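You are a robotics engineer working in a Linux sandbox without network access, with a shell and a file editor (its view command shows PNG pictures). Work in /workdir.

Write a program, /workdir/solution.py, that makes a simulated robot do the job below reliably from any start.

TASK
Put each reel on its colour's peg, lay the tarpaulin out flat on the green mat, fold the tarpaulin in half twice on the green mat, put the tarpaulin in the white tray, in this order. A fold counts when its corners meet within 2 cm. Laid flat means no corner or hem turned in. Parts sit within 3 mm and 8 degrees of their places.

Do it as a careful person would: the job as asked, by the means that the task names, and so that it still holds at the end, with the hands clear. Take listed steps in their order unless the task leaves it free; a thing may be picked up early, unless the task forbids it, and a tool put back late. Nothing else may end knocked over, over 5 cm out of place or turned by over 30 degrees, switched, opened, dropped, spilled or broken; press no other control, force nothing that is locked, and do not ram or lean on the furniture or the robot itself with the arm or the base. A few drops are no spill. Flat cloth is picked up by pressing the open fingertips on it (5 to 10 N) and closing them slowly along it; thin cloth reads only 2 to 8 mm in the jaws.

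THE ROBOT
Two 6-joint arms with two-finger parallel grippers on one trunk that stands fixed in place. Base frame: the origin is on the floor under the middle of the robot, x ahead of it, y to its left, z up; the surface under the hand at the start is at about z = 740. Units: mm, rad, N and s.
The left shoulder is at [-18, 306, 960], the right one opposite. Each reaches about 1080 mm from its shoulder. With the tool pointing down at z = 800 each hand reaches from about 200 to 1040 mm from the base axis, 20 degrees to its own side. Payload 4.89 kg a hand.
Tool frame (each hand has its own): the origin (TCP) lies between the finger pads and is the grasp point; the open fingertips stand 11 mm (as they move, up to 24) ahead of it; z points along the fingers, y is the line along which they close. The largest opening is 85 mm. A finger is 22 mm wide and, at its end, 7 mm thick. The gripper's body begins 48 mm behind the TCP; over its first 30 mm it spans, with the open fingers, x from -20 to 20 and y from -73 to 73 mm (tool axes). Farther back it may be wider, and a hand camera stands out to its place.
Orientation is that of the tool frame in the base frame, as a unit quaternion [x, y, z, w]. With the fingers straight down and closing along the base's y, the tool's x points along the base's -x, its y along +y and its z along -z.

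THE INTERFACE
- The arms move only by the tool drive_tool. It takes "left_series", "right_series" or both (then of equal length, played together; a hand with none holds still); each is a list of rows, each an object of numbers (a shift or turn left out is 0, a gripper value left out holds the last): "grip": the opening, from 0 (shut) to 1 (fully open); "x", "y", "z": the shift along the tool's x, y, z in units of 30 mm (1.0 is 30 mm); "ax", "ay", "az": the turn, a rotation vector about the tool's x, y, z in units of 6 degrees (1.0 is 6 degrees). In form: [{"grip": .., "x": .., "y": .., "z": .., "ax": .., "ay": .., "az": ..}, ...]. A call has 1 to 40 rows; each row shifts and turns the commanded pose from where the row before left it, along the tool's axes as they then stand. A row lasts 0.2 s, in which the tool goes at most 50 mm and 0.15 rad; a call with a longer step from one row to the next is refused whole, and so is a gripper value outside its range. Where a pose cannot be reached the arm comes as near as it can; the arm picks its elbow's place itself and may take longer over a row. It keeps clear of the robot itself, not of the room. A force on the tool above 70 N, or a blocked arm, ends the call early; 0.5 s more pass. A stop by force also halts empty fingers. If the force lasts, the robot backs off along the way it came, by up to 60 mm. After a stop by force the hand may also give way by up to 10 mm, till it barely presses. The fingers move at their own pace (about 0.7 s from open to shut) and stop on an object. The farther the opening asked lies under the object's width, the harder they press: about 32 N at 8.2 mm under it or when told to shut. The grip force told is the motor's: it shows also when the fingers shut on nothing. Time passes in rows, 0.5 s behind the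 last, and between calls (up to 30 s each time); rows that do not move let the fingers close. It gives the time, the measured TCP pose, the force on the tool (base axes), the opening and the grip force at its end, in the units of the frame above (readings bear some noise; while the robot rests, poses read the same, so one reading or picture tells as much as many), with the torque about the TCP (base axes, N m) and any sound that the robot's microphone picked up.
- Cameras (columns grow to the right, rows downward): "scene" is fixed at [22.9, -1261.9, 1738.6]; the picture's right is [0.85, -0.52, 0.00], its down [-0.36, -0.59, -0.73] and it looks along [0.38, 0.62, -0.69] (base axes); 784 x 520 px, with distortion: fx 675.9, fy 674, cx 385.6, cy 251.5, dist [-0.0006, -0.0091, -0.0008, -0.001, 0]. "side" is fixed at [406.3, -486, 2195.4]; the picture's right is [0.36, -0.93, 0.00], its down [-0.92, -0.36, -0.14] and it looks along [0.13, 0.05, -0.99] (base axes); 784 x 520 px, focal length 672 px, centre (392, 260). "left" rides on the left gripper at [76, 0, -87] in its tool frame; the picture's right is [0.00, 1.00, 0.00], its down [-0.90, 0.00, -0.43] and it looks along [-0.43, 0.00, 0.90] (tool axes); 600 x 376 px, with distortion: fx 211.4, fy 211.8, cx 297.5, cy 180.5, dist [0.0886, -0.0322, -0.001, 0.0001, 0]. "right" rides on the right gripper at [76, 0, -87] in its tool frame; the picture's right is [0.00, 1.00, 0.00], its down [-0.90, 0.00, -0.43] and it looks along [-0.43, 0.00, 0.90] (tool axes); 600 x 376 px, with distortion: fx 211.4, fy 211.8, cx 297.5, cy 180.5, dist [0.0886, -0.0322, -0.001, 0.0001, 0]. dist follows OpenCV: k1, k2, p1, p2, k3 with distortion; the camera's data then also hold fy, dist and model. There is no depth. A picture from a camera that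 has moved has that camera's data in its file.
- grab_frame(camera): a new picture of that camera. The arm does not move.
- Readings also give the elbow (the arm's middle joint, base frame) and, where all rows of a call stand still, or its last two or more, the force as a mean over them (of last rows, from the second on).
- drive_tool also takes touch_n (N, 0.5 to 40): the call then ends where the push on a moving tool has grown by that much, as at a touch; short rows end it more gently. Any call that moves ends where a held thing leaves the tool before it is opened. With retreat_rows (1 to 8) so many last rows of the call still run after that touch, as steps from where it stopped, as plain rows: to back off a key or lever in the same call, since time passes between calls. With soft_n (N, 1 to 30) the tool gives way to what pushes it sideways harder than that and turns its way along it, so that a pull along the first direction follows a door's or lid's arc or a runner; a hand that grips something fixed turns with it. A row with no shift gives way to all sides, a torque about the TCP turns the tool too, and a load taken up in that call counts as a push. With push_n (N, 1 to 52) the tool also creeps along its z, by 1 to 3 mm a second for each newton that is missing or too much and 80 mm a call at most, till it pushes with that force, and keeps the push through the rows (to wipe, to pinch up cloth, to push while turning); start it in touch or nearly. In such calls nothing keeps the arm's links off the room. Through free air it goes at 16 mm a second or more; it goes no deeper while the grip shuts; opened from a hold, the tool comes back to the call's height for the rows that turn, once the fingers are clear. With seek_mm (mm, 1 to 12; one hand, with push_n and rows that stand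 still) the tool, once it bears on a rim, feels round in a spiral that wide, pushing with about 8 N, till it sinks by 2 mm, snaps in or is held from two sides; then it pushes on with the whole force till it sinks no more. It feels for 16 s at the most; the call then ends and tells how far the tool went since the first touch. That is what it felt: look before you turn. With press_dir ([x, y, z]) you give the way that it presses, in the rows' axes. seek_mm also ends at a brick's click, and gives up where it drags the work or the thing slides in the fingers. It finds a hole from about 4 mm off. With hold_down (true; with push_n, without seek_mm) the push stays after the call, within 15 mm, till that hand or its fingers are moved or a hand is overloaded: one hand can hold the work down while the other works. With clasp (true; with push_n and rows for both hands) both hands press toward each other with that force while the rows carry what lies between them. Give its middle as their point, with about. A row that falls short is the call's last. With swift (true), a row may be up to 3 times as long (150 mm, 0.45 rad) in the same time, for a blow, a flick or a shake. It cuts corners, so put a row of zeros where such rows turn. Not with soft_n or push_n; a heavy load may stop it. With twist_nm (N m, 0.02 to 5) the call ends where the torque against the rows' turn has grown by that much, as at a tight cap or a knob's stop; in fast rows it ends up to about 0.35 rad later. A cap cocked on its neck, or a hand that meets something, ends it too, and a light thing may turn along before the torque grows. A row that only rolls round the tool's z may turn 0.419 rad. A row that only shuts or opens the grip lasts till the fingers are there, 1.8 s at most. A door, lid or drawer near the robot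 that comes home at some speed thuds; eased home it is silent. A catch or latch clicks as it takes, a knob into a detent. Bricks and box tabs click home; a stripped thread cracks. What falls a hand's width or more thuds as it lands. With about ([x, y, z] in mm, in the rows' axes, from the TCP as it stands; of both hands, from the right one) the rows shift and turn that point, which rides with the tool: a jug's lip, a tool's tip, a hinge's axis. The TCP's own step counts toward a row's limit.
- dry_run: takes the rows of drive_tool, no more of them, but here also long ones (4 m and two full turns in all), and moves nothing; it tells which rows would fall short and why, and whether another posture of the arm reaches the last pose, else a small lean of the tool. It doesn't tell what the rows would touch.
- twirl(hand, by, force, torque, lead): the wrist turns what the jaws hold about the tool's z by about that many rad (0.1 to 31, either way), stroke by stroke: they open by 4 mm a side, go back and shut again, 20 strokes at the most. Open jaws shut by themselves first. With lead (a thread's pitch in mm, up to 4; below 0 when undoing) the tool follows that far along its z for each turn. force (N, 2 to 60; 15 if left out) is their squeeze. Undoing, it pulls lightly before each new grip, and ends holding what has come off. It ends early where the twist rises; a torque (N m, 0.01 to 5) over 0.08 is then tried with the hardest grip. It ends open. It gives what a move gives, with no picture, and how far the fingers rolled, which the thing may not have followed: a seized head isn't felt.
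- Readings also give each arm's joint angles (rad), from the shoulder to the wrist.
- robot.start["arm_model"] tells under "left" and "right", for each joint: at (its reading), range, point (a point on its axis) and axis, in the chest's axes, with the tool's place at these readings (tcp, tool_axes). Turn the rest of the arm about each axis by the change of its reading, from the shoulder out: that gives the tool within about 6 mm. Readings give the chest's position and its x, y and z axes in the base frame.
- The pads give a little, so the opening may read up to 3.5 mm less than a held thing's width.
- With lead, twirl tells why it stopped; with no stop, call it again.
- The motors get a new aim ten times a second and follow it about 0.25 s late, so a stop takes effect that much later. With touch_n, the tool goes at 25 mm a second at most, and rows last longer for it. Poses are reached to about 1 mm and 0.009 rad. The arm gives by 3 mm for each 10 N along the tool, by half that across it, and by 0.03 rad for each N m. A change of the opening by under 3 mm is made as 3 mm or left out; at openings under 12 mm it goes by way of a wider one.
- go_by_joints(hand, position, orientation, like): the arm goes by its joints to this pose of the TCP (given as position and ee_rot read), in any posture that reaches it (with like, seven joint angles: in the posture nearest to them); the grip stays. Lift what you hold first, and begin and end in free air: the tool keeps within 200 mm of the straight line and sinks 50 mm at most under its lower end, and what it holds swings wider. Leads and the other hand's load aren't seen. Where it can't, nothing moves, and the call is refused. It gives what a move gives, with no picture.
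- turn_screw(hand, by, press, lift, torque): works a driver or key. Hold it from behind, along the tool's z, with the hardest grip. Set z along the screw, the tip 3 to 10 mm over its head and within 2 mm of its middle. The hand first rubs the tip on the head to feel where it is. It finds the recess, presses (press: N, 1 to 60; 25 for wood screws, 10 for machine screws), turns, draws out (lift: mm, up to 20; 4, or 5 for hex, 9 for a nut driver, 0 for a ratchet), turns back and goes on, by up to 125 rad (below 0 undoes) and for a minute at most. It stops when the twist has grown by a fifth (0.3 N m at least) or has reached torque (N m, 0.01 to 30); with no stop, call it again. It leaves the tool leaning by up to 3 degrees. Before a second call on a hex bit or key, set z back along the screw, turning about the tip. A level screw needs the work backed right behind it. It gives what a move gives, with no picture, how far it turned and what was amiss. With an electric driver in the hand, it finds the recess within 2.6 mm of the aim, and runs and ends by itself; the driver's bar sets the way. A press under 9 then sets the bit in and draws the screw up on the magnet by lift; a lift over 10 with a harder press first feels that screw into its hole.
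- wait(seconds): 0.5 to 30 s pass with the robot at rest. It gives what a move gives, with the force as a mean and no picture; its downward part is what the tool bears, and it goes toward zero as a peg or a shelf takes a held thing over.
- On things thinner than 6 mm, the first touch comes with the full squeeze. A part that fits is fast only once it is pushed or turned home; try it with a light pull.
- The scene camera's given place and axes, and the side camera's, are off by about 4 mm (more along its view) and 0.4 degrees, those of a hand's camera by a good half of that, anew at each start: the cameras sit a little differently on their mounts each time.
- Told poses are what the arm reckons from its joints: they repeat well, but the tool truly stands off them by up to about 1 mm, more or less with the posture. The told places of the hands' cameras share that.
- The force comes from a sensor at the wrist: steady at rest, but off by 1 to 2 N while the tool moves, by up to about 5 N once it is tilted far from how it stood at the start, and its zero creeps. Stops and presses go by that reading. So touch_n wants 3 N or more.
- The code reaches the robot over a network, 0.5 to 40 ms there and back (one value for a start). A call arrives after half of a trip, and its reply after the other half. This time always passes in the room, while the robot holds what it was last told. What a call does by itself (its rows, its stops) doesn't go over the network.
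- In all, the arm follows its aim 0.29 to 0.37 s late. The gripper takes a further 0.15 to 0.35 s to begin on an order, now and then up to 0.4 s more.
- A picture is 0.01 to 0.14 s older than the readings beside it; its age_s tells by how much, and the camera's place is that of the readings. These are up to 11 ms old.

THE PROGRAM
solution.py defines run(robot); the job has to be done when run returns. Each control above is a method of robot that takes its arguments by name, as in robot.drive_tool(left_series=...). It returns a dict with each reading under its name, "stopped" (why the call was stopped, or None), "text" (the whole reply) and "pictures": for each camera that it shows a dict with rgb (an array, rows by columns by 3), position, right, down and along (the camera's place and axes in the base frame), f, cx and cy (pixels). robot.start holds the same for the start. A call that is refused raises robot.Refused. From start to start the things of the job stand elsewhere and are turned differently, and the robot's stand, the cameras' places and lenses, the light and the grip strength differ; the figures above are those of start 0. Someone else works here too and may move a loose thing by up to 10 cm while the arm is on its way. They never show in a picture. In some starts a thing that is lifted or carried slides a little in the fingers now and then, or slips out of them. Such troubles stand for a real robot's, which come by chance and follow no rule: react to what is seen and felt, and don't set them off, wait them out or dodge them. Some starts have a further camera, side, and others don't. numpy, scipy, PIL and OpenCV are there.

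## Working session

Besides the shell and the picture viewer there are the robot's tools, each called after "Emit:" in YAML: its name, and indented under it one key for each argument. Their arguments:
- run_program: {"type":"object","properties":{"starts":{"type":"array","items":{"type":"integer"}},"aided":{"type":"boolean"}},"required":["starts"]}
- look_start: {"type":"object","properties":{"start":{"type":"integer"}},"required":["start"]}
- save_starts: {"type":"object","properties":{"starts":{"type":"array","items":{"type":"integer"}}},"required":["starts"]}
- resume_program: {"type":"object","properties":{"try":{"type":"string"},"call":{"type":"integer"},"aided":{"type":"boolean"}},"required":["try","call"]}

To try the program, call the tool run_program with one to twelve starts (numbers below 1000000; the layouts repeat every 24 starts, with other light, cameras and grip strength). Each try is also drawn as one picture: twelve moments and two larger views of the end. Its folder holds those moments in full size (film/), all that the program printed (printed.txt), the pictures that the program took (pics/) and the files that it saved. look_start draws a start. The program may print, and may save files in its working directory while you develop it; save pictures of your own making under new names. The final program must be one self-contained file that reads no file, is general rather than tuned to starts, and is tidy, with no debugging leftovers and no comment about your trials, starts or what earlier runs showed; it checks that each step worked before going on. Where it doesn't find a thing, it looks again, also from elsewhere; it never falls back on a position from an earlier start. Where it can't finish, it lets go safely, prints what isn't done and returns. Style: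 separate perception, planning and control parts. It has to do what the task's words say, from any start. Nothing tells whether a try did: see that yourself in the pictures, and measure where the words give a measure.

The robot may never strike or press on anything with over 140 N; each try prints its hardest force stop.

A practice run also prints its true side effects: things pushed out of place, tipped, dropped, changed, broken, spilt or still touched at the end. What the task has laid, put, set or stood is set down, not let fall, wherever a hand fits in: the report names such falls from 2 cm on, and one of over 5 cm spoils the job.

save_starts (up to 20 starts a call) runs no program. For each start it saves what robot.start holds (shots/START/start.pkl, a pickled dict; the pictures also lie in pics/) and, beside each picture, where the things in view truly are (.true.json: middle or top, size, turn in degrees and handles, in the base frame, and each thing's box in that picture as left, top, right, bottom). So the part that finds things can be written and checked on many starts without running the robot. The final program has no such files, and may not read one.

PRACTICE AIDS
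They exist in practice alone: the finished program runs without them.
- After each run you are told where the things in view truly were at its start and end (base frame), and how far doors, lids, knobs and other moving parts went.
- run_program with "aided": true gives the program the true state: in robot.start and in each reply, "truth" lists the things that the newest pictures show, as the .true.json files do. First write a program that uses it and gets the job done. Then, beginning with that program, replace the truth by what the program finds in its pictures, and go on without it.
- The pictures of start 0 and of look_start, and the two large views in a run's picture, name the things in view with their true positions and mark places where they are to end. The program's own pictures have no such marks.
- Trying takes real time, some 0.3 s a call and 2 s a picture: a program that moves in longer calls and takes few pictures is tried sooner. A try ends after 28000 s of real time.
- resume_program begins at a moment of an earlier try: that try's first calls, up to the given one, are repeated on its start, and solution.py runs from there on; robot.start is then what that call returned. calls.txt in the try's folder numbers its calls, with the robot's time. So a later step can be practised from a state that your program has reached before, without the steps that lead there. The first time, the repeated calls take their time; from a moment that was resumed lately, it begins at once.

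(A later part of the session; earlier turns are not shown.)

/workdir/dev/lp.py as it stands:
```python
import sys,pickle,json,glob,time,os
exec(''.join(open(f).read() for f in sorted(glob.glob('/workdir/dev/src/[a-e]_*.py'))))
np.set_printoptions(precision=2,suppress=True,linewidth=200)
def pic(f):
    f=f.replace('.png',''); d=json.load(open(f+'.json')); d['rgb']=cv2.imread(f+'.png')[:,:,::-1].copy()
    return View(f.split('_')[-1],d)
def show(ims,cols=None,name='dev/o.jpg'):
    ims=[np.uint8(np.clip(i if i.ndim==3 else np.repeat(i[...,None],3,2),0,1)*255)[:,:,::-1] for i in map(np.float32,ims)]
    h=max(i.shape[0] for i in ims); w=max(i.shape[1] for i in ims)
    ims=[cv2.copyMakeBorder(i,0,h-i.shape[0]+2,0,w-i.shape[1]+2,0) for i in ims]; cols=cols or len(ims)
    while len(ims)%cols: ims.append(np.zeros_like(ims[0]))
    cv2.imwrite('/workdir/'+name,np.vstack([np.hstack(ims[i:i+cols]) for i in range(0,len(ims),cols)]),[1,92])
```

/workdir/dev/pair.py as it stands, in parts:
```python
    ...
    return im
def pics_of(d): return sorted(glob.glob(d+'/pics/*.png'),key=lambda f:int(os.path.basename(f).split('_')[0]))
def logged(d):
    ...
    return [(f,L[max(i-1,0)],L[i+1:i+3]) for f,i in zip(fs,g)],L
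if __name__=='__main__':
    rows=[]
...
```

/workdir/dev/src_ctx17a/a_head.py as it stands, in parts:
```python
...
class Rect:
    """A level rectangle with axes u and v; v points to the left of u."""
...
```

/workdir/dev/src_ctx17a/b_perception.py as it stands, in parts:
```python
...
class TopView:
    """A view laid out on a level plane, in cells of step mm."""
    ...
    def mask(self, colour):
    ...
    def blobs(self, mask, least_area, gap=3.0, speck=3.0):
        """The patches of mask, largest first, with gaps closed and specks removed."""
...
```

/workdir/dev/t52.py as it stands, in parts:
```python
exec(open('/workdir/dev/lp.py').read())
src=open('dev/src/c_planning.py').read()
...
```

```bash
cd /workdir && sed -n 490,607p solution.py && sed -n 1020,1178p solution.py
```

```text
        return None
    return Rect(mat.at(fit.x[0] - fit.x[1] * side, 0), mat.angle - fit.x[1], (0, 0))


def corner_of(outline, outward):
    """Where the two edges meet that form the outline's corner in the direction outward."""
    reach = outline @ outward
    tip = outline[reach > reach.max() - 1].mean(0)
    offsets = outline - tip
    near = abs(np.linalg.norm(offsets, axis=1) - 20) < 14
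    edges = [outline[near & (side * offsets @ left_of(outward) > 0), :2] for side in (-1, 1)]
    if min(map(len, edges)) < 8:
        return tip
    normals = [np.linalg.svd(edge - edge.mean(0))[2][1] for edge in edges]
    meeting = np.linalg.lstsq(normals, [normal @ edge.mean(0) for normal, edge in zip(normals, edges)], rcond=None)[0]
    return at_height(meeting, tip[2]) if apart(meeting, tip) < 7 else tip


def find_sheet(view, expected, z):
    """The tarpaulin near the expected rectangle, with its axes named as those of that rectangle."""
    top = TopView(view, expected.grown(SHEET_SEARCH), z)
    patches = top.blobs(top.mask('blue'), 6000, gap=5, speck=0)
    if not patches:
        return None
    outline = patches[0].outline
    rect = Rect.around(outline).facing(expected.u)
    corners = np.array([corner_of(outline, heading(rect.angle + (2 * k - 3) * math.pi / 4)) for k in range(4)])
    return sheet_with(corners, outline)


def is_whole(view, expected, sheet):
    """Whether the sheet that was found is cut off neither by the picture's rim nor by that of the search."""
    corners = sheet.rect.grown(8).corners()
    return view.project(corners + MAT_Z * UP)[1].all() and expected.margin(corners) > -SHEET_SEARCH


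def sheet_with(corners, outline):
    along_u = (corners[1] + corners[2] - corners[0] - corners[3]) / 2
    along_v = (corners[2] + corners[3] - corners[0] - corners[1]) / 2
    rect = Rect(corners.mean(0), bearing(along_u - left_of(along_v)), (length(along_u), length(along_v)))
    return Sheet(rect, corners, outline)


def straightened(sheet, lengths):
    """The sheet as it would lie if its near hem did not droop, with the right and the left side of these lengths."""
    corners = sheet.corners.copy()
    for near, far, side in zip((0, 3), (1, 2), lengths):
        corners[near] = corners[far] + unit(corners[near] - corners[far]) * side
    return sheet_with(corners, sheet.outline)


def sheet_facing(sheet, direction):
    """The same sheet, with its axes and corners renamed so that u is nearest to direction."""
    rect = sheet.rect.facing(direction)
    quarters = round((rect.angle - sheet.rect.angle) / (math.pi / 2))
    return sheet._replace(rect=rect, corners=np.roll(sheet.corners, -quarters, axis=0))


def find_corner(view, guess, outward):
    """The corner of the tarpaulin that lies near guess beside the shut fingers, or None."""
    top = TopView(view.past_fingertips(), Rect(guess, 0.0, (130, 130)), guess[2], 0.7)
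    patches = top.blobs(top.mask('blue'), 500, gap=3, speck=0)
    corner = corner_of(patches[0].outline, outward) if patches else None
    return corner if patches and apart(corner, guess) < 45 else None


def find_crease(view, held, side):
    """Where along u the cloth that hangs from the fingertips at held will crease, seen at this side; or None."""
    top = TopView(view.past_fingertips(), Rect(held.at(-70, 0), held.angle, (220, 140)), MAT_Z + 8, 0.7)
    patches = top.blobs(top.mask('blue'), 500, gap=3, speck=0)
    beside = [ahead for patch in patches[:1] for ahead, aside in held.local(patch.outline) if 0 < side * aside < 15]
    return min(beside) + BULGE if beside else None


# ======================================================================
# Planning
# ======================================================================

REEL_OPENING = 50.0
REEL_GRIP = 21.0
REEL_RELEASE = 38.0
REEL_CARRY_Z = PEG_TOP_Z + 10 + REEL_HEIGHT / 2
TIPPING_LEAN = 1.13
SLIDE_OPENING = 42.0
SLIDE_INSET = 34.0
FOLD_OPENING = 42.0
FOLD_INSET = 12.0
FOLD_SKEW = 0.3
TENT_HEIGHT = 50.0
LAY_LEAN = 0.5
LAY_HEIGHT = 7.0
OVERHANG = 25.0
HEM_INSET = 20.0
SCOOP_LEAN = 0.7
SCOOP_DEPTH = 40.0
SCOOP_GAP = 5.0
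HEM_LEAN = 0.2
HEM_HEIGHT = 12.0
# How far inside the far corner, ahead and aside, the second fold ends: the lowest corner lies hidden beneath it.
FALL_SHORT = (5.5, -2.5)
# The turn of the hem in the second fold that brings its other end, at the first crease, a little farther ahead.
TWIST = 0.04
HEM_RELEASE = 20.0
BAY_RELEASE = 34.0
HITCH = 130.0
DRAG_LEAN = 0.45
# The way of a drawn corner: along the bay's u and v from its middle, and above the table.
DRAG_MARKS = ((-100, 215, 25), (-50, 135, 50), (-25, 80, 50), (5, 20, 30), (64, -62, 20))

ReelPlan = namedtuple('ReelPlan', 'hand yaw pick_axes place_axes')
RescuePlan = namedtuple('RescuePlan', 'hand pick lean opening room place yaw')
SlidePlan = namedtuple('SlidePlan', 'paths result')
PinchPlan = namedtuple('PinchPlan', 'spots axes direction track paths result')
Station = namedtuple('Station', 'point angle lean opening', defaults=[0.0])
Grip = namedtuple('Grip', 'aside slant camera_side')
HemPlan = namedtuple('HemPlan', 'grips grasp stations')




def near_hem(sheet):
    """The frame that has its origin in the middle of the sheet's first hem, with u pointing into the sheet."""
    right, left = sheet.corners[[0, 3]]
    return Rect((right + left) / 2, bearing(-left_of(left - right)), (0, apart(right, left)))


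def over_the_edge(sheet, edge, side, overhangs):
    """Where the sheet lies when its near corners, right and left, jut out so far over the table's edge at side."""
    hem = near_hem(sheet)
    angle = edge.angle + (overhangs[1] - overhangs[0]) / hem.size[1]
    placed = Rect(edge.at(-np.mean(overhangs), side), angle, hem.size)
    return Rect(placed.at(*hem.local(sheet.rect.centre)), sheet.rect.angle + wrap(angle - hem.angle), sheet.rect.size)


def hem_pose(grip, station):
    """A hand's pose at a station, whose point lies on the line through the lower fingertips, at the hem's middle."""
    way = heading(station.angle)
    inward = -grip.camera_side * left_of(way)
    axes = tilt(station.lean * way) @ pointing(bearing(inward), grip.slant * inward)
    jaws = math.cos(station.lean) * way + math.sin(station.lean) * UP
    return tips_at(station.point + grip.aside * left_of(way) + station.opening / 2 * jaws, axes, station.opening)


def hem_paths(grips, stations):
    return {hand: [hem_pose(grip, station) for station in stations] for hand, grip in grips.items()}


def scoop(grasp):
    """Stations that bring the open lower fingers under the jutting hem and lift it, up to the station grasp."""
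    return [Station(grasp.point + way * heading(grasp.angle) + height * UP, grasp.angle, grasp.lean, FULL_OPENING)
            for way, height in ((-45, 60), (-42, -SCOOP_DEPTH), (-2, -SCOOP_DEPTH), (-1, -14), (0, -4))]


def closing(grasp):
    """Stations that shut the jaws after the scoop, while the lower fingertips keep nearly still."""
    return [Station(grasp.point - 4 * share * UP, grasp.angle, grasp.lean, share * FULL_OPENING)
            for share in np.linspace(1, 0, 11)]


def hem_plans(space, asides, grasp, stations):
    """The ways in which the hands, {hand: place along the hem}, can scoop it up and carry it; upright ones first."""
    stations_all = scoop(grasp) + stations
    usable = []
    for hand, aside in asides.items():
        camera_sides = (np.sign(aside),) if len(asides) == 2 else (1, -1)
        grips = (Grip(aside, *way) for way in itertools.product(np.arange(-0.5, 0.66, 0.05), camera_sides))
        usable.append([grip for grip in grips if space.fits(hand, (hem_pose(grip, at) for at in stations_all))])
    for choice in sorted(itertools.product(*usable), key=lambda choice: sum(grip.slant ** 2 for grip in choice)):
        grips = dict(zip(asides, choice))
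        if len(grips) == 1 or all(space.gap(dict(zip(grips, poses))) > 12
                                  for poses in zip(*hem_paths(grips, stations_all).values())):
            yield HemPlan(grips, grasp, stations)


def both_corners(sheet):
    aside = near_hem(sheet).size[1] / 2 - HEM_INSET
    return {'left': aside, 'right': -aside}


def flap(sheet, grasp):
    """How far the hem will stand out beyond the fingertips, once it is folded over."""
    return (grasp.point - near_hem(sheet).centre) @ heading(grasp.angle) + SCOOP_GAP


def plan_landing(sheet, side):
    """Where the near hem is to fall in the second fold.

    A skewed sheet cannot meet exactly at both sides, so it is aimed at side, where the loose corners are.
    """
    hem, near, far = near_hem(sheet), sheet.corners[[0, 3]], sheet.corners[[1, 2]]
    axis = bearing((far - near).sum(0))
    skew = wrap(axis - bearing(-left_of(near[1] - near[0] + far[1] - far[0])))
    corner = Rect(far[(side + 1) // 2], 2 * (axis - FOLD_SKEW * skew) - hem.angle + side * TWIST, hem.size)
    return Rect(corner.at(-FALL_SHORT[0], -side * (hem.size[1] / 2 + FALL_SHORT[1])), corner.angle, hem.size)


def fold_over(start, end, peak):
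    """Stations that take a hem from start up to the height peak, which sets the crease, and down to end."""
    shape = [(0.04, 25, start.lean), (0.21, peak - 20, start.lean / 3), (0.29, peak, 0),
             (0.45, peak - 8, end.lean / 3), (0.69, peak - 40, end.lean / 1.5)]
    return [start] + [Station(at_height(start.point + share * (end.point - start.point), MAT_Z + height),
                              start.angle + share * wrap(end.angle - start.angle), lean)
                      for share, height, lean in shape] + [end]


def second_fold_plans(space, sheet, grasp, side):
    """The ways to fold the near hem onto the far one.

    Where an arm is too short for that, the sheet is first drawn to the mat's near edge and the hands lean forward.
    """
    landing = plan_landing(sheet, side)
    half = apart(landing.centre, near_hem(sheet).centre) / 2
    room = space.mat.local(landing.centre)[0] - half + space.mat.size[0] / 2
    for back, lean in [(0, -HEM_LEAN)] + [(room, lean) for lean in np.arange(-HEM_LEAN, 0.5, 0.1)]:
        shift = -back * heading(grasp.angle)
        start = grasp._replace(point=grasp.point + shift + 0.1 * back * UP)
        end = Station(landing.at(-flap(sheet, grasp), 0, MAT_Z + HEM_HEIGHT) + shift, landing.angle, lean)
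        yield from hem_plans(space, both_corners(sheet), grasp, fold_over(start, end, half - flap(sheet, grasp)))


def corrected(plan, ahead, aside):
    """The plan of a fold whose hem is to fall so much farther ahead and to the left."""
    end, peak = plan.stations[-1], max(station.point[2] for station in plan.stations) - MAT_Z
    end = end._replace(point=Rect(end.point, end.angle, (0, 0)).at(ahead, aside, end.point[2]))
    return plan._replace(stations=fold_over(plan.stations[0], end, peak + 0.6 * ahead))


def laid_in_the_bay(start, sheet, bay):
    """Stations that lift a sheet by its hem, carry it over the bay and draw it flat on the bay's floor."""
    askew = wrap(bearing(sheet.rect.centre - near_hem(sheet).centre) - start.angle)
    depths, sides = Rect(start.point, start.angle + askew, (0, 0)).local(sheet.corners).T
    hang = depths.max()
    clear = TRAY_RIM_Z + hang + 25
    lift = [Station(at_height(start.point + ahead * heading(start.angle), z), start.angle, start.lean)
            for ahead, z in ((5, TABLE_Z + 30), (60, TABLE_Z + hang), (90, clear))]
    landing = ((65, clear - TRAY_FLOOR_Z), (65, hang + 5), (37, hang - 12), (-5, hang - 50), (-35, 10))
    return lift + [Station(bay.at(ahead, -(sides.min() + sides.max()) / 2, TRAY_FLOOR_Z + height), bay.angle - askew,
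                           start.lean) for ahead, height in landing]


def drawn_into_the_bay(start, aside, sheet, bay):
    """Stations that draw a sheet by one corner over the mat and the tray's rim, so that it trails and stays flat."""
    angle, corner = start.angle, start.point + aside * left_of(heading(start.angle))
    diagonal = bearing(sheet.rect.centre - corner) - angle
    marks = [corner + 40 * (UP / 2 - left_of(heading(angle)))] + [bay.at(a, b, TABLE_Z + z) for a, b, z in DRAG_MARKS]
    stations = []
    for mark in marks:
        for place in np.linspace(corner, mark, 5)[1:]:
            angle -= (place - corner) @ left_of(heading(angle + diagonal)) / HITCH
            corner = place
            stations.append(Station(corner - aside * left_of(heading(angle)), angle, DRAG_LEAN))
    return stations


def both_reach(space, bay):
    """Whether both hands can hold a hem over the far end of the bay."""
    station = Station(bay.at(65, 0, TRAY_RIM_Z + 100), bay.angle, SCOOP_LEAN)
    return any(hem_plans(space, {'left': 70.0, 'right': -70.0}, station, []))


def stow_plans(space, sheet, grasp, bay):
    """The ways to get the folded sheet into the bay; hanging from one hand, it would curl up."""
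    asides = both_corners(sheet)
    yield from hem_plans(space, asides, grasp, laid_in_the_bay(grasp, sheet, bay))
    for hand in space.hands_near(bay.centre):
        yield from hem_plans(space, {hand: asides['right']}, grasp,
                             drawn_into_the_bay(grasp, asides['right'], sheet, bay))


def plan_half_turn(space, now):
    """One hand turns the folded sheet end for end, at the nearest place where it stays on the mat."""
    room = np.maximum(space.mat.size - length(now.size), 0) / 2
    centre = space.mat.at(*np.clip(space.mat.local(now.centre), -room, room))
    plans = (plan_shift(space, [now, Rect(centre, now.angle, now.size), Rect(centre, now.angle + half, now.size)], 0.0)
             for half in (math.pi, -math.pi))
    return next(filter(None, plans), None)
```

```bash
cd /workdir && sed -n 1179,1200p solution.py && sed -n 1420,1470p solution.py && sed -n 1770,2010p solution.py && cat dev/src/z_harness.py
```

```text
# ======================================================================
# Control
# ======================================================================

SLIDE_FORCE = 5.0
CATCH_FORCE = 15.0
STEP_OVER = 9.0
CLOSING_ROWS = 6
RELEASE_OPENING = 26.0
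SHALLOW_GRIP = 14.0
PINCH_FORCE = 7.0
TENSION = 2.5
FREE_STEP = 40.0
CARRY_STEP = 20.0
LAY_STEP = 18.0
LAYER_READING = 0.83


def rows_along(starts, paths, step, swing=0.141):
    """Rows for drive_tool that take the hands through their poses together, at most step mm and swing rad a row."""
    rows = {hand: [] for hand in paths}
    now = dict(starts)
        self.grip(plan.spots, FOLD_OPENING)
        self.rise(plan.spots)

    def let_slip(self, hands, opening):
        """Open the leaning fingers a little and draw them back, so that the cloth's end sinks flat."""
        self.grip(hands, opening)
        poses = {hand: self.pose(hand) for hand in hands}
        self.follow({hand: [Pose(pose.p - 70 * pose.R[:, 2], pose.R)] for hand, pose in poses.items()}, 12)

    def reaches(self, paths):
        """Whether the hands can keep to the paths, once they are at their beginnings, without meeting the robot."""
        now = {hand: self.pose(hand) for hand in paths}
        routes = self.space.routes(now, {hand: path[0] for hand, path in paths.items()})
        rows = rows_along(now, {hand: routes[hand] + path[1:] for hand, path in paths.items()}, math.inf, math.inf)
        text = self.robot.dry_run(**{f'{hand}_series': part for hand, part in rows.items()})['text']
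        short = [int(numbers.split()[-1]) for numbers in re.findall(r'short: row ([\d, ]*\d)', text)]
        return max(short, default=0) < len(next(iter(routes.values())))

    def take_hem(self, plan, layers):
        """Scoop up the hem that juts out over the table's edge; returns whether so many layers are held."""
        stations = scoop(plan.grasp)
        self.rise(HANDS)
        self.travel({hand: path[0] for hand, path in hem_paths(plan.grips, stations).items()}, FULL_OPENING)
        for part, step in ((stations[1:3], 15), (stations[3:], 8)):
            if not self.keeps_to(hem_paths(plan.grips, part), step):
                raise Failed('a hand did not get under the hem')
        self.work_jaws(plan.grips, closing(plan.grasp)[1:])
        return self.holds_cloth(plan.grips, layers * LAYER_READING)

    def leave_hem(self, plan):
        """Undo take_hem."""
        self.work_jaws(plan.grips, closing(plan.grasp)[-2::-1])
        self.follow(hem_paths(plan.grips, scoop(plan.grasp)[-2::-1]), 15)

    def lay_hem(self, plan):
        """Open the jaws over the lower fingers and draw these out nearly level, so that no layer falls short."""
        end = plan.stations[-1]
        self.work_jaws(plan.grips, [end._replace(opening=BAY_RELEASE * share) for share in (0.4, 0.7, 1)])
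        away = [Station(end.point - back * heading(end.angle) + height * UP, end.angle, end.lean, BAY_RELEASE)
                for back, height in ((32, 2), (60, 45))]
        self.follow(hem_paths(plan.grips, away), 12)

    def work_jaws(self, grips, stations):
        rows = rows_along({hand: self.pose(hand) for hand in grips}, hem_paths(grips, stations), 20)
        for part in rows.values():
            for row, station in zip(part, stations):
                row['grip'] = station.opening / FULL_OPENING
            part += [{'x': 0.0}] * 2
        self.drive(rows)

    def take_reel(self, hand, pose, opening=REEL_OPENING, spare=3.0):

    # ---- the tarpaulin

    def measure(self, expected):
        """Look at the tarpaulin as a whole; while a part of it is hidden, look again from higher above the rest."""
        def sighting(view):
            sheet = find_sheet(view, expected, MAT_Z + 1.5 * 2 ** self.folds_done)
            return sheet and (view, sheet)

        for spare in (0, 25, 60, 110, 170):
            depth = np.ptp(self.space.mat.local(expected.corners())[:, 0]) + spare
            view, self.sheet = self.search(sighting, expected.centre, 1.15 * depth + 85, 'the tarpaulin')
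            if is_whole(view, expected, self.sheet):
                return
            expected = Rect(self.sheet.rect.centre, self.sheet.rect.angle, expected.size)
        raise Failed('the tarpaulin is not seen as a whole')

    def slide(self, plan):
        if not plan:
            raise Failed('the hands cannot reach the tarpaulin where they would have to')
        self.rig.slide(plan)
        self.measure(plan.result)

    def pull(self, now):
        """Draw the flat sheet from the rectangle now toward a place where it can be folded."""
        place = place_for_fold(self.space, now)
        plan = place and plan_pull(self.space, now, place)
        if not plan:
            raise Failed('no hand can draw the tarpaulin to a place where both can fold it')
        self.rig.pull(plan)
        self.measure(plan.result)

    def arrange(self):
        """Smooth and move the sheet till it lies flat on the mat where both hands can fold it; returns that plan."""
        for _ in range(12):
            if self.sheet.rect.size[0] > TARP_SIZE[0] + SIZE_TOLERANCE:
                self.sheet = sheet_facing(self.sheet, self.sheet.rect.v)
            short = slack(self.sheet.corners, TARP_SIZE).max(1)
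            laid = short.max() <= FLAT and self.space.mat.margin(self.sheet.corners) > 2
            for fold in fold_plans(self.space, self.sheet) if laid else ():
                if self.rig.reaches(fold.paths):
                    return fold
            stretch = short.max() > FLAT and plan_stretch(self.space, self.sheet, TARP_SIZE, short.argmax())
            if stretch:
                self.slide(stretch)
            else:
                self.pull(self.sheet.rect)
        raise Failed('it does not lie flat on the mat')

    def lay_out(self):
        mat = self.space.mat
        expected = Rect(self.tarp, mat.angle + math.pi / 2, TARP_SIZE)
        sheet = self.search(lambda view: find_sheet(view, expected, MAT_Z), mat.at(0, MAT_SIZE[1] / 2 - 40), 480,
                            'the tarpaulin')
        inward = left_of(unit(sheet.corners[0] - sheet.corners[3]))
        self.pull(Rect((sheet.corners[0] + sheet.corners[3] + inward * TARP_SIZE[0]) / 2, bearing(inward), TARP_SIZE))
        self.arrange()

    def corner_gaps(self, plan):
        """How far apart the corners would come to lie, judged from the lifted fold; None if they are not seen."""
        rig = self.rig
        tips = {hand: at_height(rig.tips(hand), MAT_Z + 1) for hand in HANDS}
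        along = unit(tips['left'] - tips['right'])
        spread = self.sheet.rect.size[1] / 2 - FOLD_OPENING / 2 - 0.8 * plan.track[0][1]
        gaps = []
        for hand, outward in zip(HANDS, (along, -along)):
            view = rig.view(hand)
            corners = [find_corner(view, tips[hand] + 18 * outward + spread * side, unit(outward + side))
                       for side in (plan.direction, -plan.direction)]
            if any(corner is None for corner in corners):
                return None
            gaps.append([(corners[1] - corners[0]) @ along,
                         np.diff([abs((corner - tips[hand]) @ left_of(along)) for corner in corners])[0]])
        return np.array(gaps)

    def fold(self):
        rig = self.rig
        for _ in range(6):
            plan = self.arrange()
            if rig.pinch(plan):
                paths = rig.tent(plan)
                gaps = self.corner_gaps(plan) if paths else None
                if gaps is not None and np.linalg.norm(gaps, axis=1).max() < EVEN and rig.carry(paths):
                    rig.let_slip(HANDS, RELEASE_OPENING)
                    self.open_side, self.lower_shift = -plan.direction, lower_layer_shift(self.sheet, plan.direction)
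                    return self.check_fold(plan.result)
                rig.put_back(plan)
            else:
                rig.unpinch(plan)
            self.measure(self.sheet.rect)
        raise Failed('the hands got no even hold of the tarpaulin')

    def check_fold(self, expected):
        self.folds_done += 1
        self.measure(expected)
        self.check_shape(self.space.mat, 'on the mat')

    def check_shape(self, place, where):
        """The tarpaulin has to have the size that its folds give it, and to lie within place."""
        size = np.divide(TARP_SIZE, (self.folds_done, 2))
        if np.abs(np.sort(self.sheet.rect.size) - np.sort(size)).max() > SIZE_TOLERANCE:
            raise Failed(f'it does not lie neatly folded {where}')
        if place.margin(self.sheet.corners) < -15:
            raise Failed(f'it does not lie wholly {where}')

    def half_turn(self):
        self.slide(plan_half_turn(self.space, self.sheet.rect))
        self.open_side = -self.open_side

    def loose_side(self):
        """1 if the loose corners lie on the left, seen from the table's edge, and -1 if on the right."""
        return 1 if self.open_side @ self.space.mat.v > 0 else -1

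    def jut_out(self, flat, overhangs):
        """Slide the folded sheet, whose shape is that of flat, till its near hem juts out over the table's edge.

        A humped sheet looks shorter than it is, and one that juts out too far slides off the table.
        """
        mat = self.space.mat
        lengths = np.linalg.norm(flat.corners[[0, 3]] - flat.corners[[1, 2]], axis=1)
        lengths = lengths.clip(TARP_SIZE[0] / self.folds_done - 4)
        room = (mat.size[1] - flat.rect.size[1]) / 2 - 18
        side = np.clip((40 - mat.at(-mat.size[0] / 2, 0)[1]) / mat.v[1], -room, room)
        if self.edge is None:
            self.edge = self.search(lambda view: find_table_edge(view, mat, side), mat.at(-mat.size[0] / 2, side), 300,
                                    "the table's edge")
        for _ in range(5):
            self.sheet = straightened(self.sheet, lengths)
            depths, along = self.edge.local(self.sheet.corners[[0, 3]]).T
            if np.all(abs(depths + overhangs) < 4.5) and abs(along.mean() - side) < 15:
                return Station(self.edge.at(-SCOOP_GAP, along.mean(), TABLE_Z + 5), self.edge.angle, SCOOP_LEAN)
            now = self.sheet.rect
            self.slide(plan_shift(self.space, [now, over_the_edge(self.sheet, self.edge, side, overhangs)],
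                                  min(0.0, 70 - now.size[0] / 2)))
        raise Failed("its hem does not come to lie along the table's edge")

    def carry_by_hem(self, overhangs, plans):
        """Take all layers of the near hem at the table's edge, and carry it by the first usable of plans(grasp)."""
        def usable(plan):
            paths = hem_paths(plan.grips, scoop(plan.grasp) + plan.stations)
            rig.make_room(paths)
            return rig.reaches(paths)

        rig = self.rig
        flat = self.sheet = sheet_facing(self.sheet, self.space.mat.u)
        for more in (0, 2.5, 5):
            grasp = self.jut_out(flat, overhangs + more)
            plan = next(filter(usable, plans(grasp)), None)
            if plan is None:
                raise Failed("the hands cannot reach the hem at the table's edge")
            if rig.take_hem(plan, 2 ** self.folds_done) and rig.carry(hem_paths(plan.grips, plan.stations)):
                return plan
            print('The fingers did not hold the whole hem.')
            rig.leave_hem(plan)
            self.measure(self.sheet.rect)
        raise Failed('the fingers got no hold of its hem')

    def fold_again(self):
        if self.lower_shift @ self.space.mat.u > 2:
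            self.half_turn()
        side = self.loose_side()
        plan = self.carry_by_hem(np.full(2, OVERHANG),
                                 lambda grasp: second_fold_plans(self.space, self.sheet, grasp, side))
        plan = self.match_corners(plan, side)
        self.rig.let_slip(plan.grips, HEM_RELEASE)
        end, size = plan.stations[-1], self.sheet.rect.size / (2, 1)
        middle = end.point + (flap(self.sheet, plan.grasp) - size[0] / 2) * heading(end.angle)
        self.check_fold(Rect(middle, end.angle, size))

    def match_corners(self, plan, side):
        """Lay the held hem down anew till its corner at side is over the one beneath it; returns the last plan."""
        missing = 0.0
        for _ in range(5):
            seen = self.corner_offset(plan, side)
            if seen is None:
                break
            offset, surplus = seen
            if length(offset + (missing, 0)) < MET and surplus > SURPLUS:
                # The hands are in place, yet the lower half is too long: the jaws hold less cloth than was meant.
                missing = surplus - offset[0]
            offset[0] += missing
            if length(offset) < MET:
                break
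            plan = corrected(plan, *(0.6 * offset))
            if not self.rig.carry(hem_paths(plan.grips, plan.stations[-2:3:-1] + plan.stations[3:])):
                break
        return plan

    def corner_offset(self, plan, side):
        """How far the held corner at side has to move ahead and to the left, and how much longer the lower half is.

        None where the camera of the hand that holds that corner has no steep view of it.
        """
        hand = 'left' if side > 0 else 'right'
        if plan.grips[hand].slant > 0.46:
            return None
        held, view = Rect(self.rig.tips(hand), plan.stations[-1].angle, (0, 0)), self.rig.view(hand)
        landing = held.at(flap(self.sheet, plan.grasp) + FALL_SHORT[0], side * (HEM_INSET + FALL_SHORT[1]), MAT_Z + 2)
        corner, crease = find_corner(view, landing, unit(held.u + side * held.v)), find_crease(view, held, side)
        if corner is None or crease is None:
            return None
        return held.local(corner) - held.local(landing), 2 * (held.local(corner)[0] - crease) - TARP_SIZE[0]

    def stow(self):
        self.locate_tray()
        bay, overhangs = self.tray.bay.facing(self.space.mat.u), np.full(2, OVERHANG)
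        if both_reach(self.space, bay):
            self.half_turn()
            overhangs += np.array([LOOSE_OVERHANG, 0])[::self.loose_side()]
        plan = self.carry_by_hem(overhangs, lambda grasp: stow_plans(self.space, self.sheet, grasp, bay))
        if len(plan.grips) == 2:
            self.rig.lay_hem(plan)
        else:
            self.rig.let_slip(plan.grips, HEM_RELEASE)
        self.measure(bay.grown(-10))
        self.check_shape(bay, 'in the tray')

    def let_go(self):
        """Set down whatever is held, and take both hands away."""
        if self.space is None:
            return
        for hand in HANDS:
            if 1.2 < self.rig.opening(hand) < REEL_RELEASE - 4:
                self.rig.set_down(hand)
        for hand in HANDS:
            self.rig.park(hand, [self.rig.pose(other_hand(hand))])


def run(robot):
    job = Job(robot)
    steps = job.steps()
    for number, (_, step) in enumerate(steps):
        try:
            step()
        except (Failed, robot.Refused) as failure:
            print(f'Stopped: {failure}.')
            print('Not done: ' + '; '.join(name for name, _ in steps[number:]) + '.')
            break
    else:
        print('Done.')
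    job.let_go()


# ---------------------------------------------------------------- dev harness
import time as _time, traceback as _tb, pickle as _pk
np.set_printoptions(precision=1, suppress=True, linewidth=200)
_STARTS = [(555,-81),(559,399),(459,456),(562,486),(453,476),(442,472),(488,478),(481,432),(565,346),(635,371),(571,491),(631,499),(443,407),(504,473),(480,364),(618,452),(569,317),(485,430),(555,294),(427,363),(548,463),(434,354),(480,447),(593,432)]
def log(*a):
    with open('log.txt', 'a') as f: print(*a, file=f)
class _Robot:
    def __init__(s, r):
        s.r = r; s.start = r.start; s.Refused = r.Refused; s.truth = r.start.get('truth'); s.n = 0; s.t0 = _time.time(); s.clock = 0
    def __getattr__(s, k):
        f = getattr(s.r, k)
        def call(**kw):
            s.n += 1
            r = f(**kw)
            s.clock = r.get('clock', s.clock)
            if r.get('truth'): s.truth = r['truth']
            hs = [h for h in HANDS if f'{h}_series' in kw]
            if k == 'dry_run': log('  dry', r['text'][:150].replace('\n', ' | ')); s.n -= 1
            elif k == 'grab_frame': log(f'  #{s.n} grab {kw["camera"]}')
            else: log(f'  #{s.n} t{s.clock} r{_time.time()-s.t0:.0f} {len(kw[hs[0]+"_series"]) if hs else k} rows', {a: b for a, b in kw.items() if 'series' not in a}, *[(h[0], r[h+'_position'], r[h+'_force'], r[h+'_opening']) for h in hs], ('STOP ' + r['stopped'][:150]) if r.get('stopped') else '')
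            return r
        return call
    def thing(s, name):
        return next((t for t in s.truth or [] if t['name'] == name), None)
def _tarp(R, tag):
    t = R.thing('tarpaulin')
    if not t: return
    c = np.array(t['own_corners'])
    g = {f'{i}{j}': (c[i]-c[j]).round().astype(int).tolist() for i in range(4) for j in range(i+1, 4) if np.linalg.norm(c[i]-c[j]) < 100}
    log('TARP', tag, c.astype(int).tolist(), 'top', t['top_z'], 'open', t['lies_open'], g, 'MAX', round(max([np.linalg.norm(v) for v in g.values()] + [0]), 1))
def _after(cls, name, fn):
    old = getattr(cls, name)
    def new(self, *a, **k):
        r = old(self, *a, **k); fn(self, r, *a, **k); return r
    setattr(cls, name, new)
def _before(cls, name, fn):
    old = getattr(cls, name)
    def new(self, *a, **k):
        fn(self, *a, **k); return old(self, *a, **k)
    setattr(cls, name, new)
def _rect(r): return f'[{r.centre[:2]} {math.degrees(r.angle):.1f} {r.size}]'
def _m(job, r, exp):
    log('SHEET', job.folds_done, _rect(job.sheet.rect), 'exp', _rect(exp), job.sheet.corners[:, :2].round().astype(int).tolist())
    _tarp(job.rig.robot, f'f{job.folds_done}')
_after(Job, 'measure', _m)
_after(Job, 'survey', lambda j, r: log('SURVEY mat', _rect(j.space.mat), 'limit', round(j.space.limit), 'bay', _rect(j.tray.bay), 'tray', _rect(j.tray.outline), {k: v[:2] for k, v in j.reels.items()}))
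_after(Job, 'calibrate', lambda j, r, h: log('CALIB', h, j.rig.mounts.get(h), {k: v[:2] for k, v in j.pegs.items()}))
def _tk(rig, hand, pose, opening=None, spare=None):
    t = [x['centre'] for x in rig.robot.truth or [] if 'reel' in x['name'] and apart(x['centre'], pose.p) < 20]
    log('TAKE', hand, pose.p, np.degrees(yaw_and_lean(pose.R)[0]).round(), 'true', t)
_before(Rig, 'take_reel', _tk)
_after(Rig, 'seat_reel', lambda rig, r, hand, pose: log('SEAT', r, pose.p, rig.pose(hand).p - pose.p))
_before(Rig, 'slide', lambda rig, p, opening=0: log('SLIDE', {h: (q[0].p[:2], q[-1].p[:2]) for h, q in p.paths.items()}, _rect(p.result)))
_before(Rig, 'pull', lambda rig, p: log('SLIDE pull', {h: (q[0].p[:2], q[-1].p[:2]) for h, q in p.paths.items()}, _rect(p.result)))
def _pn(rig, r, p):
    log('PINCH', r, {h: (p.spots[h][:2], round(math.degrees(yaw_and_lean(p.axes[h])[0])), (yaw_and_lean(p.axes[h])[1][:2]*10).round(), rig.opening(h), rig.tips(h) - p.spots[h]) for h in p.spots}, 'dir', round(math.degrees(bearing(p.direction)), 1), np.array(p.track)[[2, -1], 0])
    rig.last_plan = p
_after(Rig, 'pinch', _pn)
WATCH = False
def _true_gaps(rig, plan):
    t = rig.robot.thing('tarpaulin')
    if not t: return None
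    c = np.array(t['own_corners'], float)
    tips = {h: rig.tips(h) for h in HANDS}
    along = unit(at_height(tips['left'] - tips['right'], 0)); d = left_of(along) * math.copysign(1, left_of(along) @ plan.direction)
    return [((x - tips['right']) @ along, (x - tips['right']) @ d, x[2] - MAT_Z) for x in c]
def _cg(job, r, plan):
    tg = _true_gaps(job.rig, plan)
    log('TENT', job.folds_done, 'seen', None if r is None else r.round(1).tolist(), 'true', None if tg is None else np.array(tg).round(1).tolist(), 'span', round(apart(job.rig.tips('left'), job.rig.tips('right')), 1), 'open', [job.rig.opening(h) for h in HANDS])
_after(Job, 'corner_gaps', _cg)
_before(Job, 'rescue', lambda j, c, sq, up: log('RESCUE', c, _rect(sq), up))
_after(Rig, 'press', lambda rig, r, poses, o, f: log('PRESS', o, f, {h[0]: (rig.force(h), (rig.pose(h).R.T @ rig.readings[h + '_torque'] * 1000).round(), round(rig.tips(h)[2] - MAT_Z, 1), round(1000 * rig.pose(h).R[2, 1])) for h in poses}))
_after(Rig, 'tauten', lambda rig, r, spots: log('TAUT', length(r['left']), rig.force('left'), rig.force('right')))
_co = Job.corner_offset
def _co2(j, plan, side):
    r = _co(j, plan, side); log('OFFS', side, r and r[0], 'other', r and round(r[1], 1), 'flap', round(flap(j.sheet, plan.grasp), 1), 'lean', plan.stations[-1].lean); return r
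Job.corner_offset = _co2
_after(Rig, 'take_hem', lambda rig, r, plan, n: log('HOLD', r, {k: np.round(v, 1) for k, v in plan.grips.items()}, 'open', [rig.opening(h) for h in HANDS]))
_before(Job, 'fold_again', lambda j: log('SHIFT', j.lower_shift, j.open_side))
_print = print
def print(*a, **k):
    _print(*a, **k)
    if 'file' not in k: log('PRINT', *a)
_run = run
def run(robot):
    k = min(range(24), key=lambda i: apart(_STARTS[i], robot.start['left_position']))
    v = variant(k); globals().update(v)
    log('LAYOUT', k, v, _time.strftime('%H:%M:%S'))
    R = _Robot(robot)
    try: (globals().get('experiment') or _run)(R)
    except Exception: log('CRASH', _tb.format_exc()); _print('CRASH')
    log('END', _time.strftime('%H:%M:%S'), R.clock)
```

```bash
cd /workdir && ls runs/078_start2457* runs/078_start2457*/pics | head -90; tail -50 runs/078_start2457*/calls.txt | cut -c1-150; cat dev/own.py dev/gaps.py dev/stag.py
```

```text
runs/078_start2457:
calls.txt
film
film.png
pics
printed.txt
solution.py

runs/078_start2457/pics:
000_left.json
000_left.png
000_right.json
000_right.png
000_scene.json
000_scene.png
000_side.json
000_side.png
002_left.json
002_left.png
005_right.json
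005_right.png
007_right.json
007_right.png
010_right.json
010_right.png
012_right.json
012_right.png
016_left.json
016_left.png
019_left.json
019_left.png
021_left.json
021_left.png
024_left.json
024_left.png
027_left.json
027_left.png
034_left.json
034_left.png
042_left.json
042_left.png
044_left.json
044_left.png
052_left.json
052_left.png
059_left.json
059_left.png
062_left.json
062_left.png
069_left.json
069_left.png
077_left.json
077_left.png
079_left.json
079_left.png
086_left.json
086_left.png
093_left.json
093_left.png
096_left.json
096_left.png
112_left.json
112_left.png
123_left.json
123_left.png
132_left.json
132_left.png
145_left.json
145_left.png
146_right.json
146_right.png
154_left.json
154_left.png
162_left.json
162_left.png
164_left.json
164_left.png
172_left.json
172_left.png
181_right.json
181_right.png
184_right.json
184_right.png
190_left.json
190_left.png
192_left.json
192_left.png
200_left.json
200_left.png
208_left.json
139 242.8 s drive_tool
140 244.0 s drive_tool
141 246.4 s drive_tool
142 246.4 s grab_frame
143 246.6 s dry_run
144 250.2 s drive_tool
145 252.8 s drive_tool
146 254.6 s drive_tool
147 257.6 s drive_tool
148 260.4 s drive_tool
149 263.6 s drive_tool
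150 263.6 s grab_frame
151 266.9 s drive_tool
152 269.9 s drive_tool
153 269.9 s grab_frame
154 271.3 s drive_tool
155 273.1 s drive_tool
156 276.9 s drive_tool
157 279.9 s drive_tool
158 279.9 s grab_frame
159 282.7 s drive_tool
160 282.7 s grab_frame
161 285.9 s drive_tool
162 287.1 s drive_tool
163 288.4 s drive_tool
164 295.8 s drive_tool
165 297.0 s drive_tool
166 300.0 s drive_tool
167 300.0 s grab_frame
168 301.7 s drive_tool
169 302.9 s drive_tool
170 304.3 s drive_tool
171 306.7 s drive_tool
172 307.9 s drive_tool
173 309.7 s drive_tool
174 309.7 s grab_frame
175 309.8 s dry_run
176 313.5 s drive_tool
177 317.0 s drive_tool
178 318.8 s drive_tool
179 321.8 s drive_tool
180 328.6 s drive_tool
181 331.9 s drive_tool
182 333.4 s drive_tool
183 335.6 s drive_tool
184 338.6 s drive_tool
185 342.4 s drive_tool
186 342.4 s grab_frame
187 346.3 s drive_tool
188 347.1 s drive_tool
import sys,numpy as np,itertools
for l in sys.stdin:
    if not l.strip(): continue
    k,c=l.split(' ',1); c=np.array(eval(c),float)
    print(k, round(max(np.linalg.norm(a-b) for a,b in itertools.combinations(c,2)),1))
import sys,re,glob,numpy as np
def nums(s): return [float(x) for x in re.findall(r'-?\d+\.?\d*(?:e-?\d+)?', s)]
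for r in sorted(sum((glob.glob(f'runs/{a}_*') for a in sys.argv[1:]),[])):
    L=open(r+'/log.txt').read().split('\n')
    T=[l for l in L if l.startswith('TARP f2')]
    f1=[l for l in L if l.startswith('TARP f1')]
    s=''
    if T:
        c0=np.array(nums(T[0][8:])[:12]).reshape(4,3); order=np.argsort(-c0[:,2],kind='stable')
        def rel(l,sg):
            c=np.array(nums(l[8:])[:12]).reshape(4,3); x=(c-c.mean(0))[order]*sg; return f'{x[:,0].round().astype(int).tolist()} {x[:,1].round().astype(int).tolist()}'
        s=rel(T[0],-1)+' -> '+rel(T[-1],1)+' top '+str(nums(T[-1][8:])[12])
    print(r[9:],'f1',f1[0].split('MAX')[1] if f1 else '','f2',''.join(l.split('MAX')[1] for l in T),s,'holds',[l.split()[1][0] for l in L if l.startswith('HOLD')],'offs',sum(l.startswith('OFFS') for l in L),'dry',sum('dry' in l for l in L),[l[6:50] for l in L if l.startswith(('PRINT','CRASH')) and 'reel' not in l])
exec(open('dev/crease.py').read().split("if __name__")[0])
rows=[]
for lf in sorted(glob.glob('runs/0[4-6]*_start*/log.txt')):
    L=open(lf).read().split('\n')
    f2=[l for l in L if l.startswith('TARP f2')]; sh=[l for l in L if l.startswith('SHIFT')]
    f1=[l for l in L if l.startswith('TARP f1')]
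    su=[l for l in L if l.startswith('SURVEY')]
    if not(f2 and sh and su and f1): continue
    ang=math.radians(nums(su[0].split(']')[1])[0]); u=heading(ang)
    s=np.array(nums(sh[0])[:6]); lay=[l for l in L if l.startswith("LAYOUT")][0].split()[1]
    def cs(l): return np.array(ast.literal_eval(l.split(' ',2)[2].split(' top')[0]),float)
    c=cs(f2[0]); o=np.argsort(-c[:,2],kind='stable'); a=(c[o]-c[o][2])@u; b=(c[o]-c[o][2])@left_of(u)
    c1=cs(f1[-1]); d1=c1@u; near=np.argsort(d1)[:2]; far=np.argsort(d1)[2:]
    st=lambda ix:(lambda q:(q[0]-q[1])@u)(c1[ix][np.argsort(c1[ix][:,2])])
    cf=cs(f1[0]); 
    offs=[l for l in L if l.startswith('OFFS')]
    rows.append((int(lay),'%s %s shift %.1f'%(lay,lf[5:8],s[:3]@u),'near %.0f far %.0f'%(st(near),st(far)),'u',a.round().astype(int).tolist(),'v',b.round().astype(int).tolist(),'z',(c[o][:,2]-742).astype(int).tolist(),'gap',f2[0].split('MAX')[1],f2[-1].split('MAX')[1], 'noff' if offs and offs[-1].split()[2]=='None' else len(offs)))
for r in sorted(rows): print(*r[1:])
```

```bash
cd /workdir && cat > dev/ends2.py <<'EOF'
exec(open('/workdir/dev/lp.py').read())
# top views of the twice folded sheet: every look from the second fold on
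def looks(d):
    out=[]
    for f in sorted(glob.glob(d+'/pics/*.png'))[-8:]:
        if f.endswith(('scene.png','side.png')): continue
        v=pic(f)
        if v.position[2]<950: continue
        t=TopView(v,Rect(np.array(v.position[:2]),0,(700,700)),750,2.0)
        b=t.blobs(t.mask('blue'),5000)
        if not b: continue
        r=cv2.minAreaRect(np.float32(b[0].outline[:,:2]))
        if max(r[1])>215 or min(r[1])>160: continue
        ang=np.radians(r[2])
        if r[1][0]>r[1][1]: ang+=np.pi/2
        ang=(ang+np.pi/2)%np.pi-np.pi/2
        t=TopView(v,Rect(np.array(r[0]),ang,(170,230)),750,0.6)
        im=t.rgb/np.percentile(t.rgb[t.mask('blue')].max(-1),95)*0.95
        im=np.float32(np.clip(im,0,1)).copy()
        for k in range(0,170,10): im[int(k/.6),:6]=(1,0,0); im[int(k/.6),-6:]=(1,0,0)
        cv2.putText(im,d.split('start')[-1]+' '+f[-13:-4].strip('/'),(100,20),0,.6,(1,0,0),2)
        out.append(im)
    return out
if __name__=='__main__':
    ims=[]
    for s in sys.argv[1:]:
        d=glob.glob(f'runs/*_start{s}')[-1]
        L=looks(d)[-4:]
        while len(L)<4: L.insert(0,np.zeros_like(L[0]))
        ims+=L
    show(ims,4)
EOF
python3 dev/ends2.py 2449 2457 2439 2445
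```

```text
(no output)
```

View /workdir/dev/o.jpg

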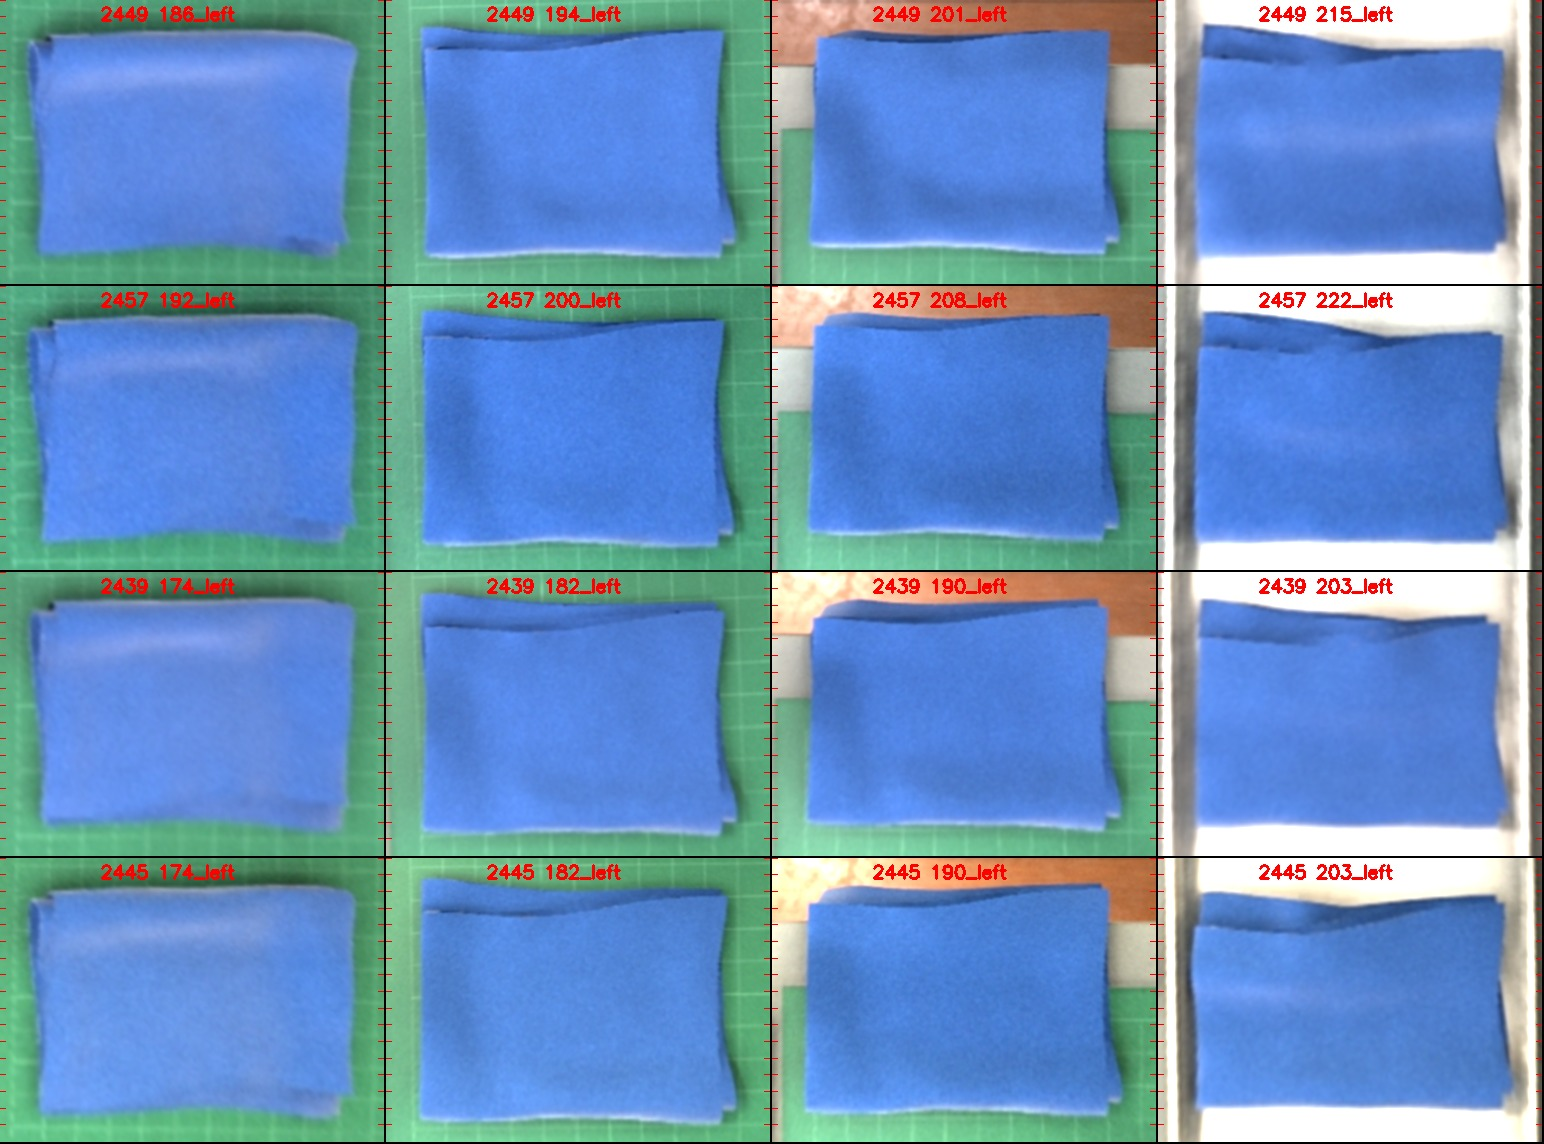

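```bash
cd /workdir && ls dev/v*.py; cat dev/v0.py; grep -l "TWIST" dev/v*.py dev/src_*/c_planning.py dev/final_*.py; grep -h "^TWIST" dev/src_*/c_planning.py dev/final_*.py; grep -h "LAYOUT" runs/0[5-7]*/log.txt 2>/dev/null | grep -i twist | head -30
```

```text
dev/v0.py
dev/v1.py
dev/v2.py
dev/v3.py
dev/v4.py
dev/v5.py
dev/v6.py
dev/v_flap.py
dev/v_pull.py
dev/v_skew.py
dev/v_turn.py
dev/v_twist.py
def variant(k): return {}
dev/v_turn.py
dev/src_ctx16a/c_planning.py
dev/src_ctx17a/c_planning.py
dev/final_068.py
dev/final_077.py
TWIST = 0.04
TWIST = 0.04
TWIST = 0.04
TWIST = 0.04
LAYOUT 15 {'TWIST': 0.14} 07:11:35
LAYOUT 13 {'TWIST': 0.06} 07:10:53
LAYOUT 14 {'TWIST': 0.1} 07:10:54
LAYOUT 11 {'TWIST': 0.14} 07:10:49
LAYOUT 10 {'TWIST': 0.1} 07:11:33
LAYOUT 1 {'TWIST': 0.06} 07:11:29
LAYOUT 3 {'TWIST': 0.14} 07:11:28
LAYOUT 21 {'TWIST': 0.06} 07:10:50
LAYOUT 17 {'TWIST': 0.06} 07:10:54
LAYOUT 13 {'TWIST': 0.06} 07:11:30
LAYOUT 3 {'TWIST': 0.14} 07:11:32
LAYOUT 2 {'TWIST': 0.1} 07:10:52
LAYOUT 15 {'TWIST': 0.06, 'FALL_SHORT': (5.5, -5.6)} 07:28:04
LAYOUT 13 {'TWIST': 0.08, 'FALL_SHORT': (5.5, -8.3)} 07:28:31
LAYOUT 14 {'TWIST': 0.11, 'FALL_SHORT': (5.5, -12.3)} 07:28:32
LAYOUT 11 {'TWIST': 0.04, 'FALL_SHORT': (5.5, -2.9)} 07:27:59
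LAYOUT 1 {'TWIST': 0.08, 'FALL_SHORT': (5.5, -8.3)} 07:28:04
LAYOUT 3 {'TWIST': 0.11, 'FALL_SHORT': (5.5, -12.3)} 07:28:03
LAYOUT 21 {'TWIST': 0.04, 'FALL_SHORT': (5.5, -2.9)} 07:28:00
LAYOUT 17 {'TWIST': 0.06, 'FALL_SHORT': (5.5, -5.6)} 07:28:03
LAYOUT 11 {'SECOND': 1, 'TWIST': 0.03, 'FALL_SHORT': (6.5, -1.0)} 09:18:00
LAYOUT 3 {'SECOND': -1, 'TWIST': 0.03, 'FALL_SHORT': (6.5, -1.0)} 09:18:54
LAYOUT 3 {'SECOND': 1, 'TWIST': 0.03, 'FALL_SHORT': (6.5, -1.0)} 09:18:54
LAYOUT 9 {'SECOND': -1, 'TWIST': 0.03, 'FALL_SHORT': (6.5, -1.0)} 09:18:00
LAYOUT 14 {'SECOND': -1, 'TWIST': 0.03, 'FALL_SHORT': (6.5, -1.0)} 09:17:59
```

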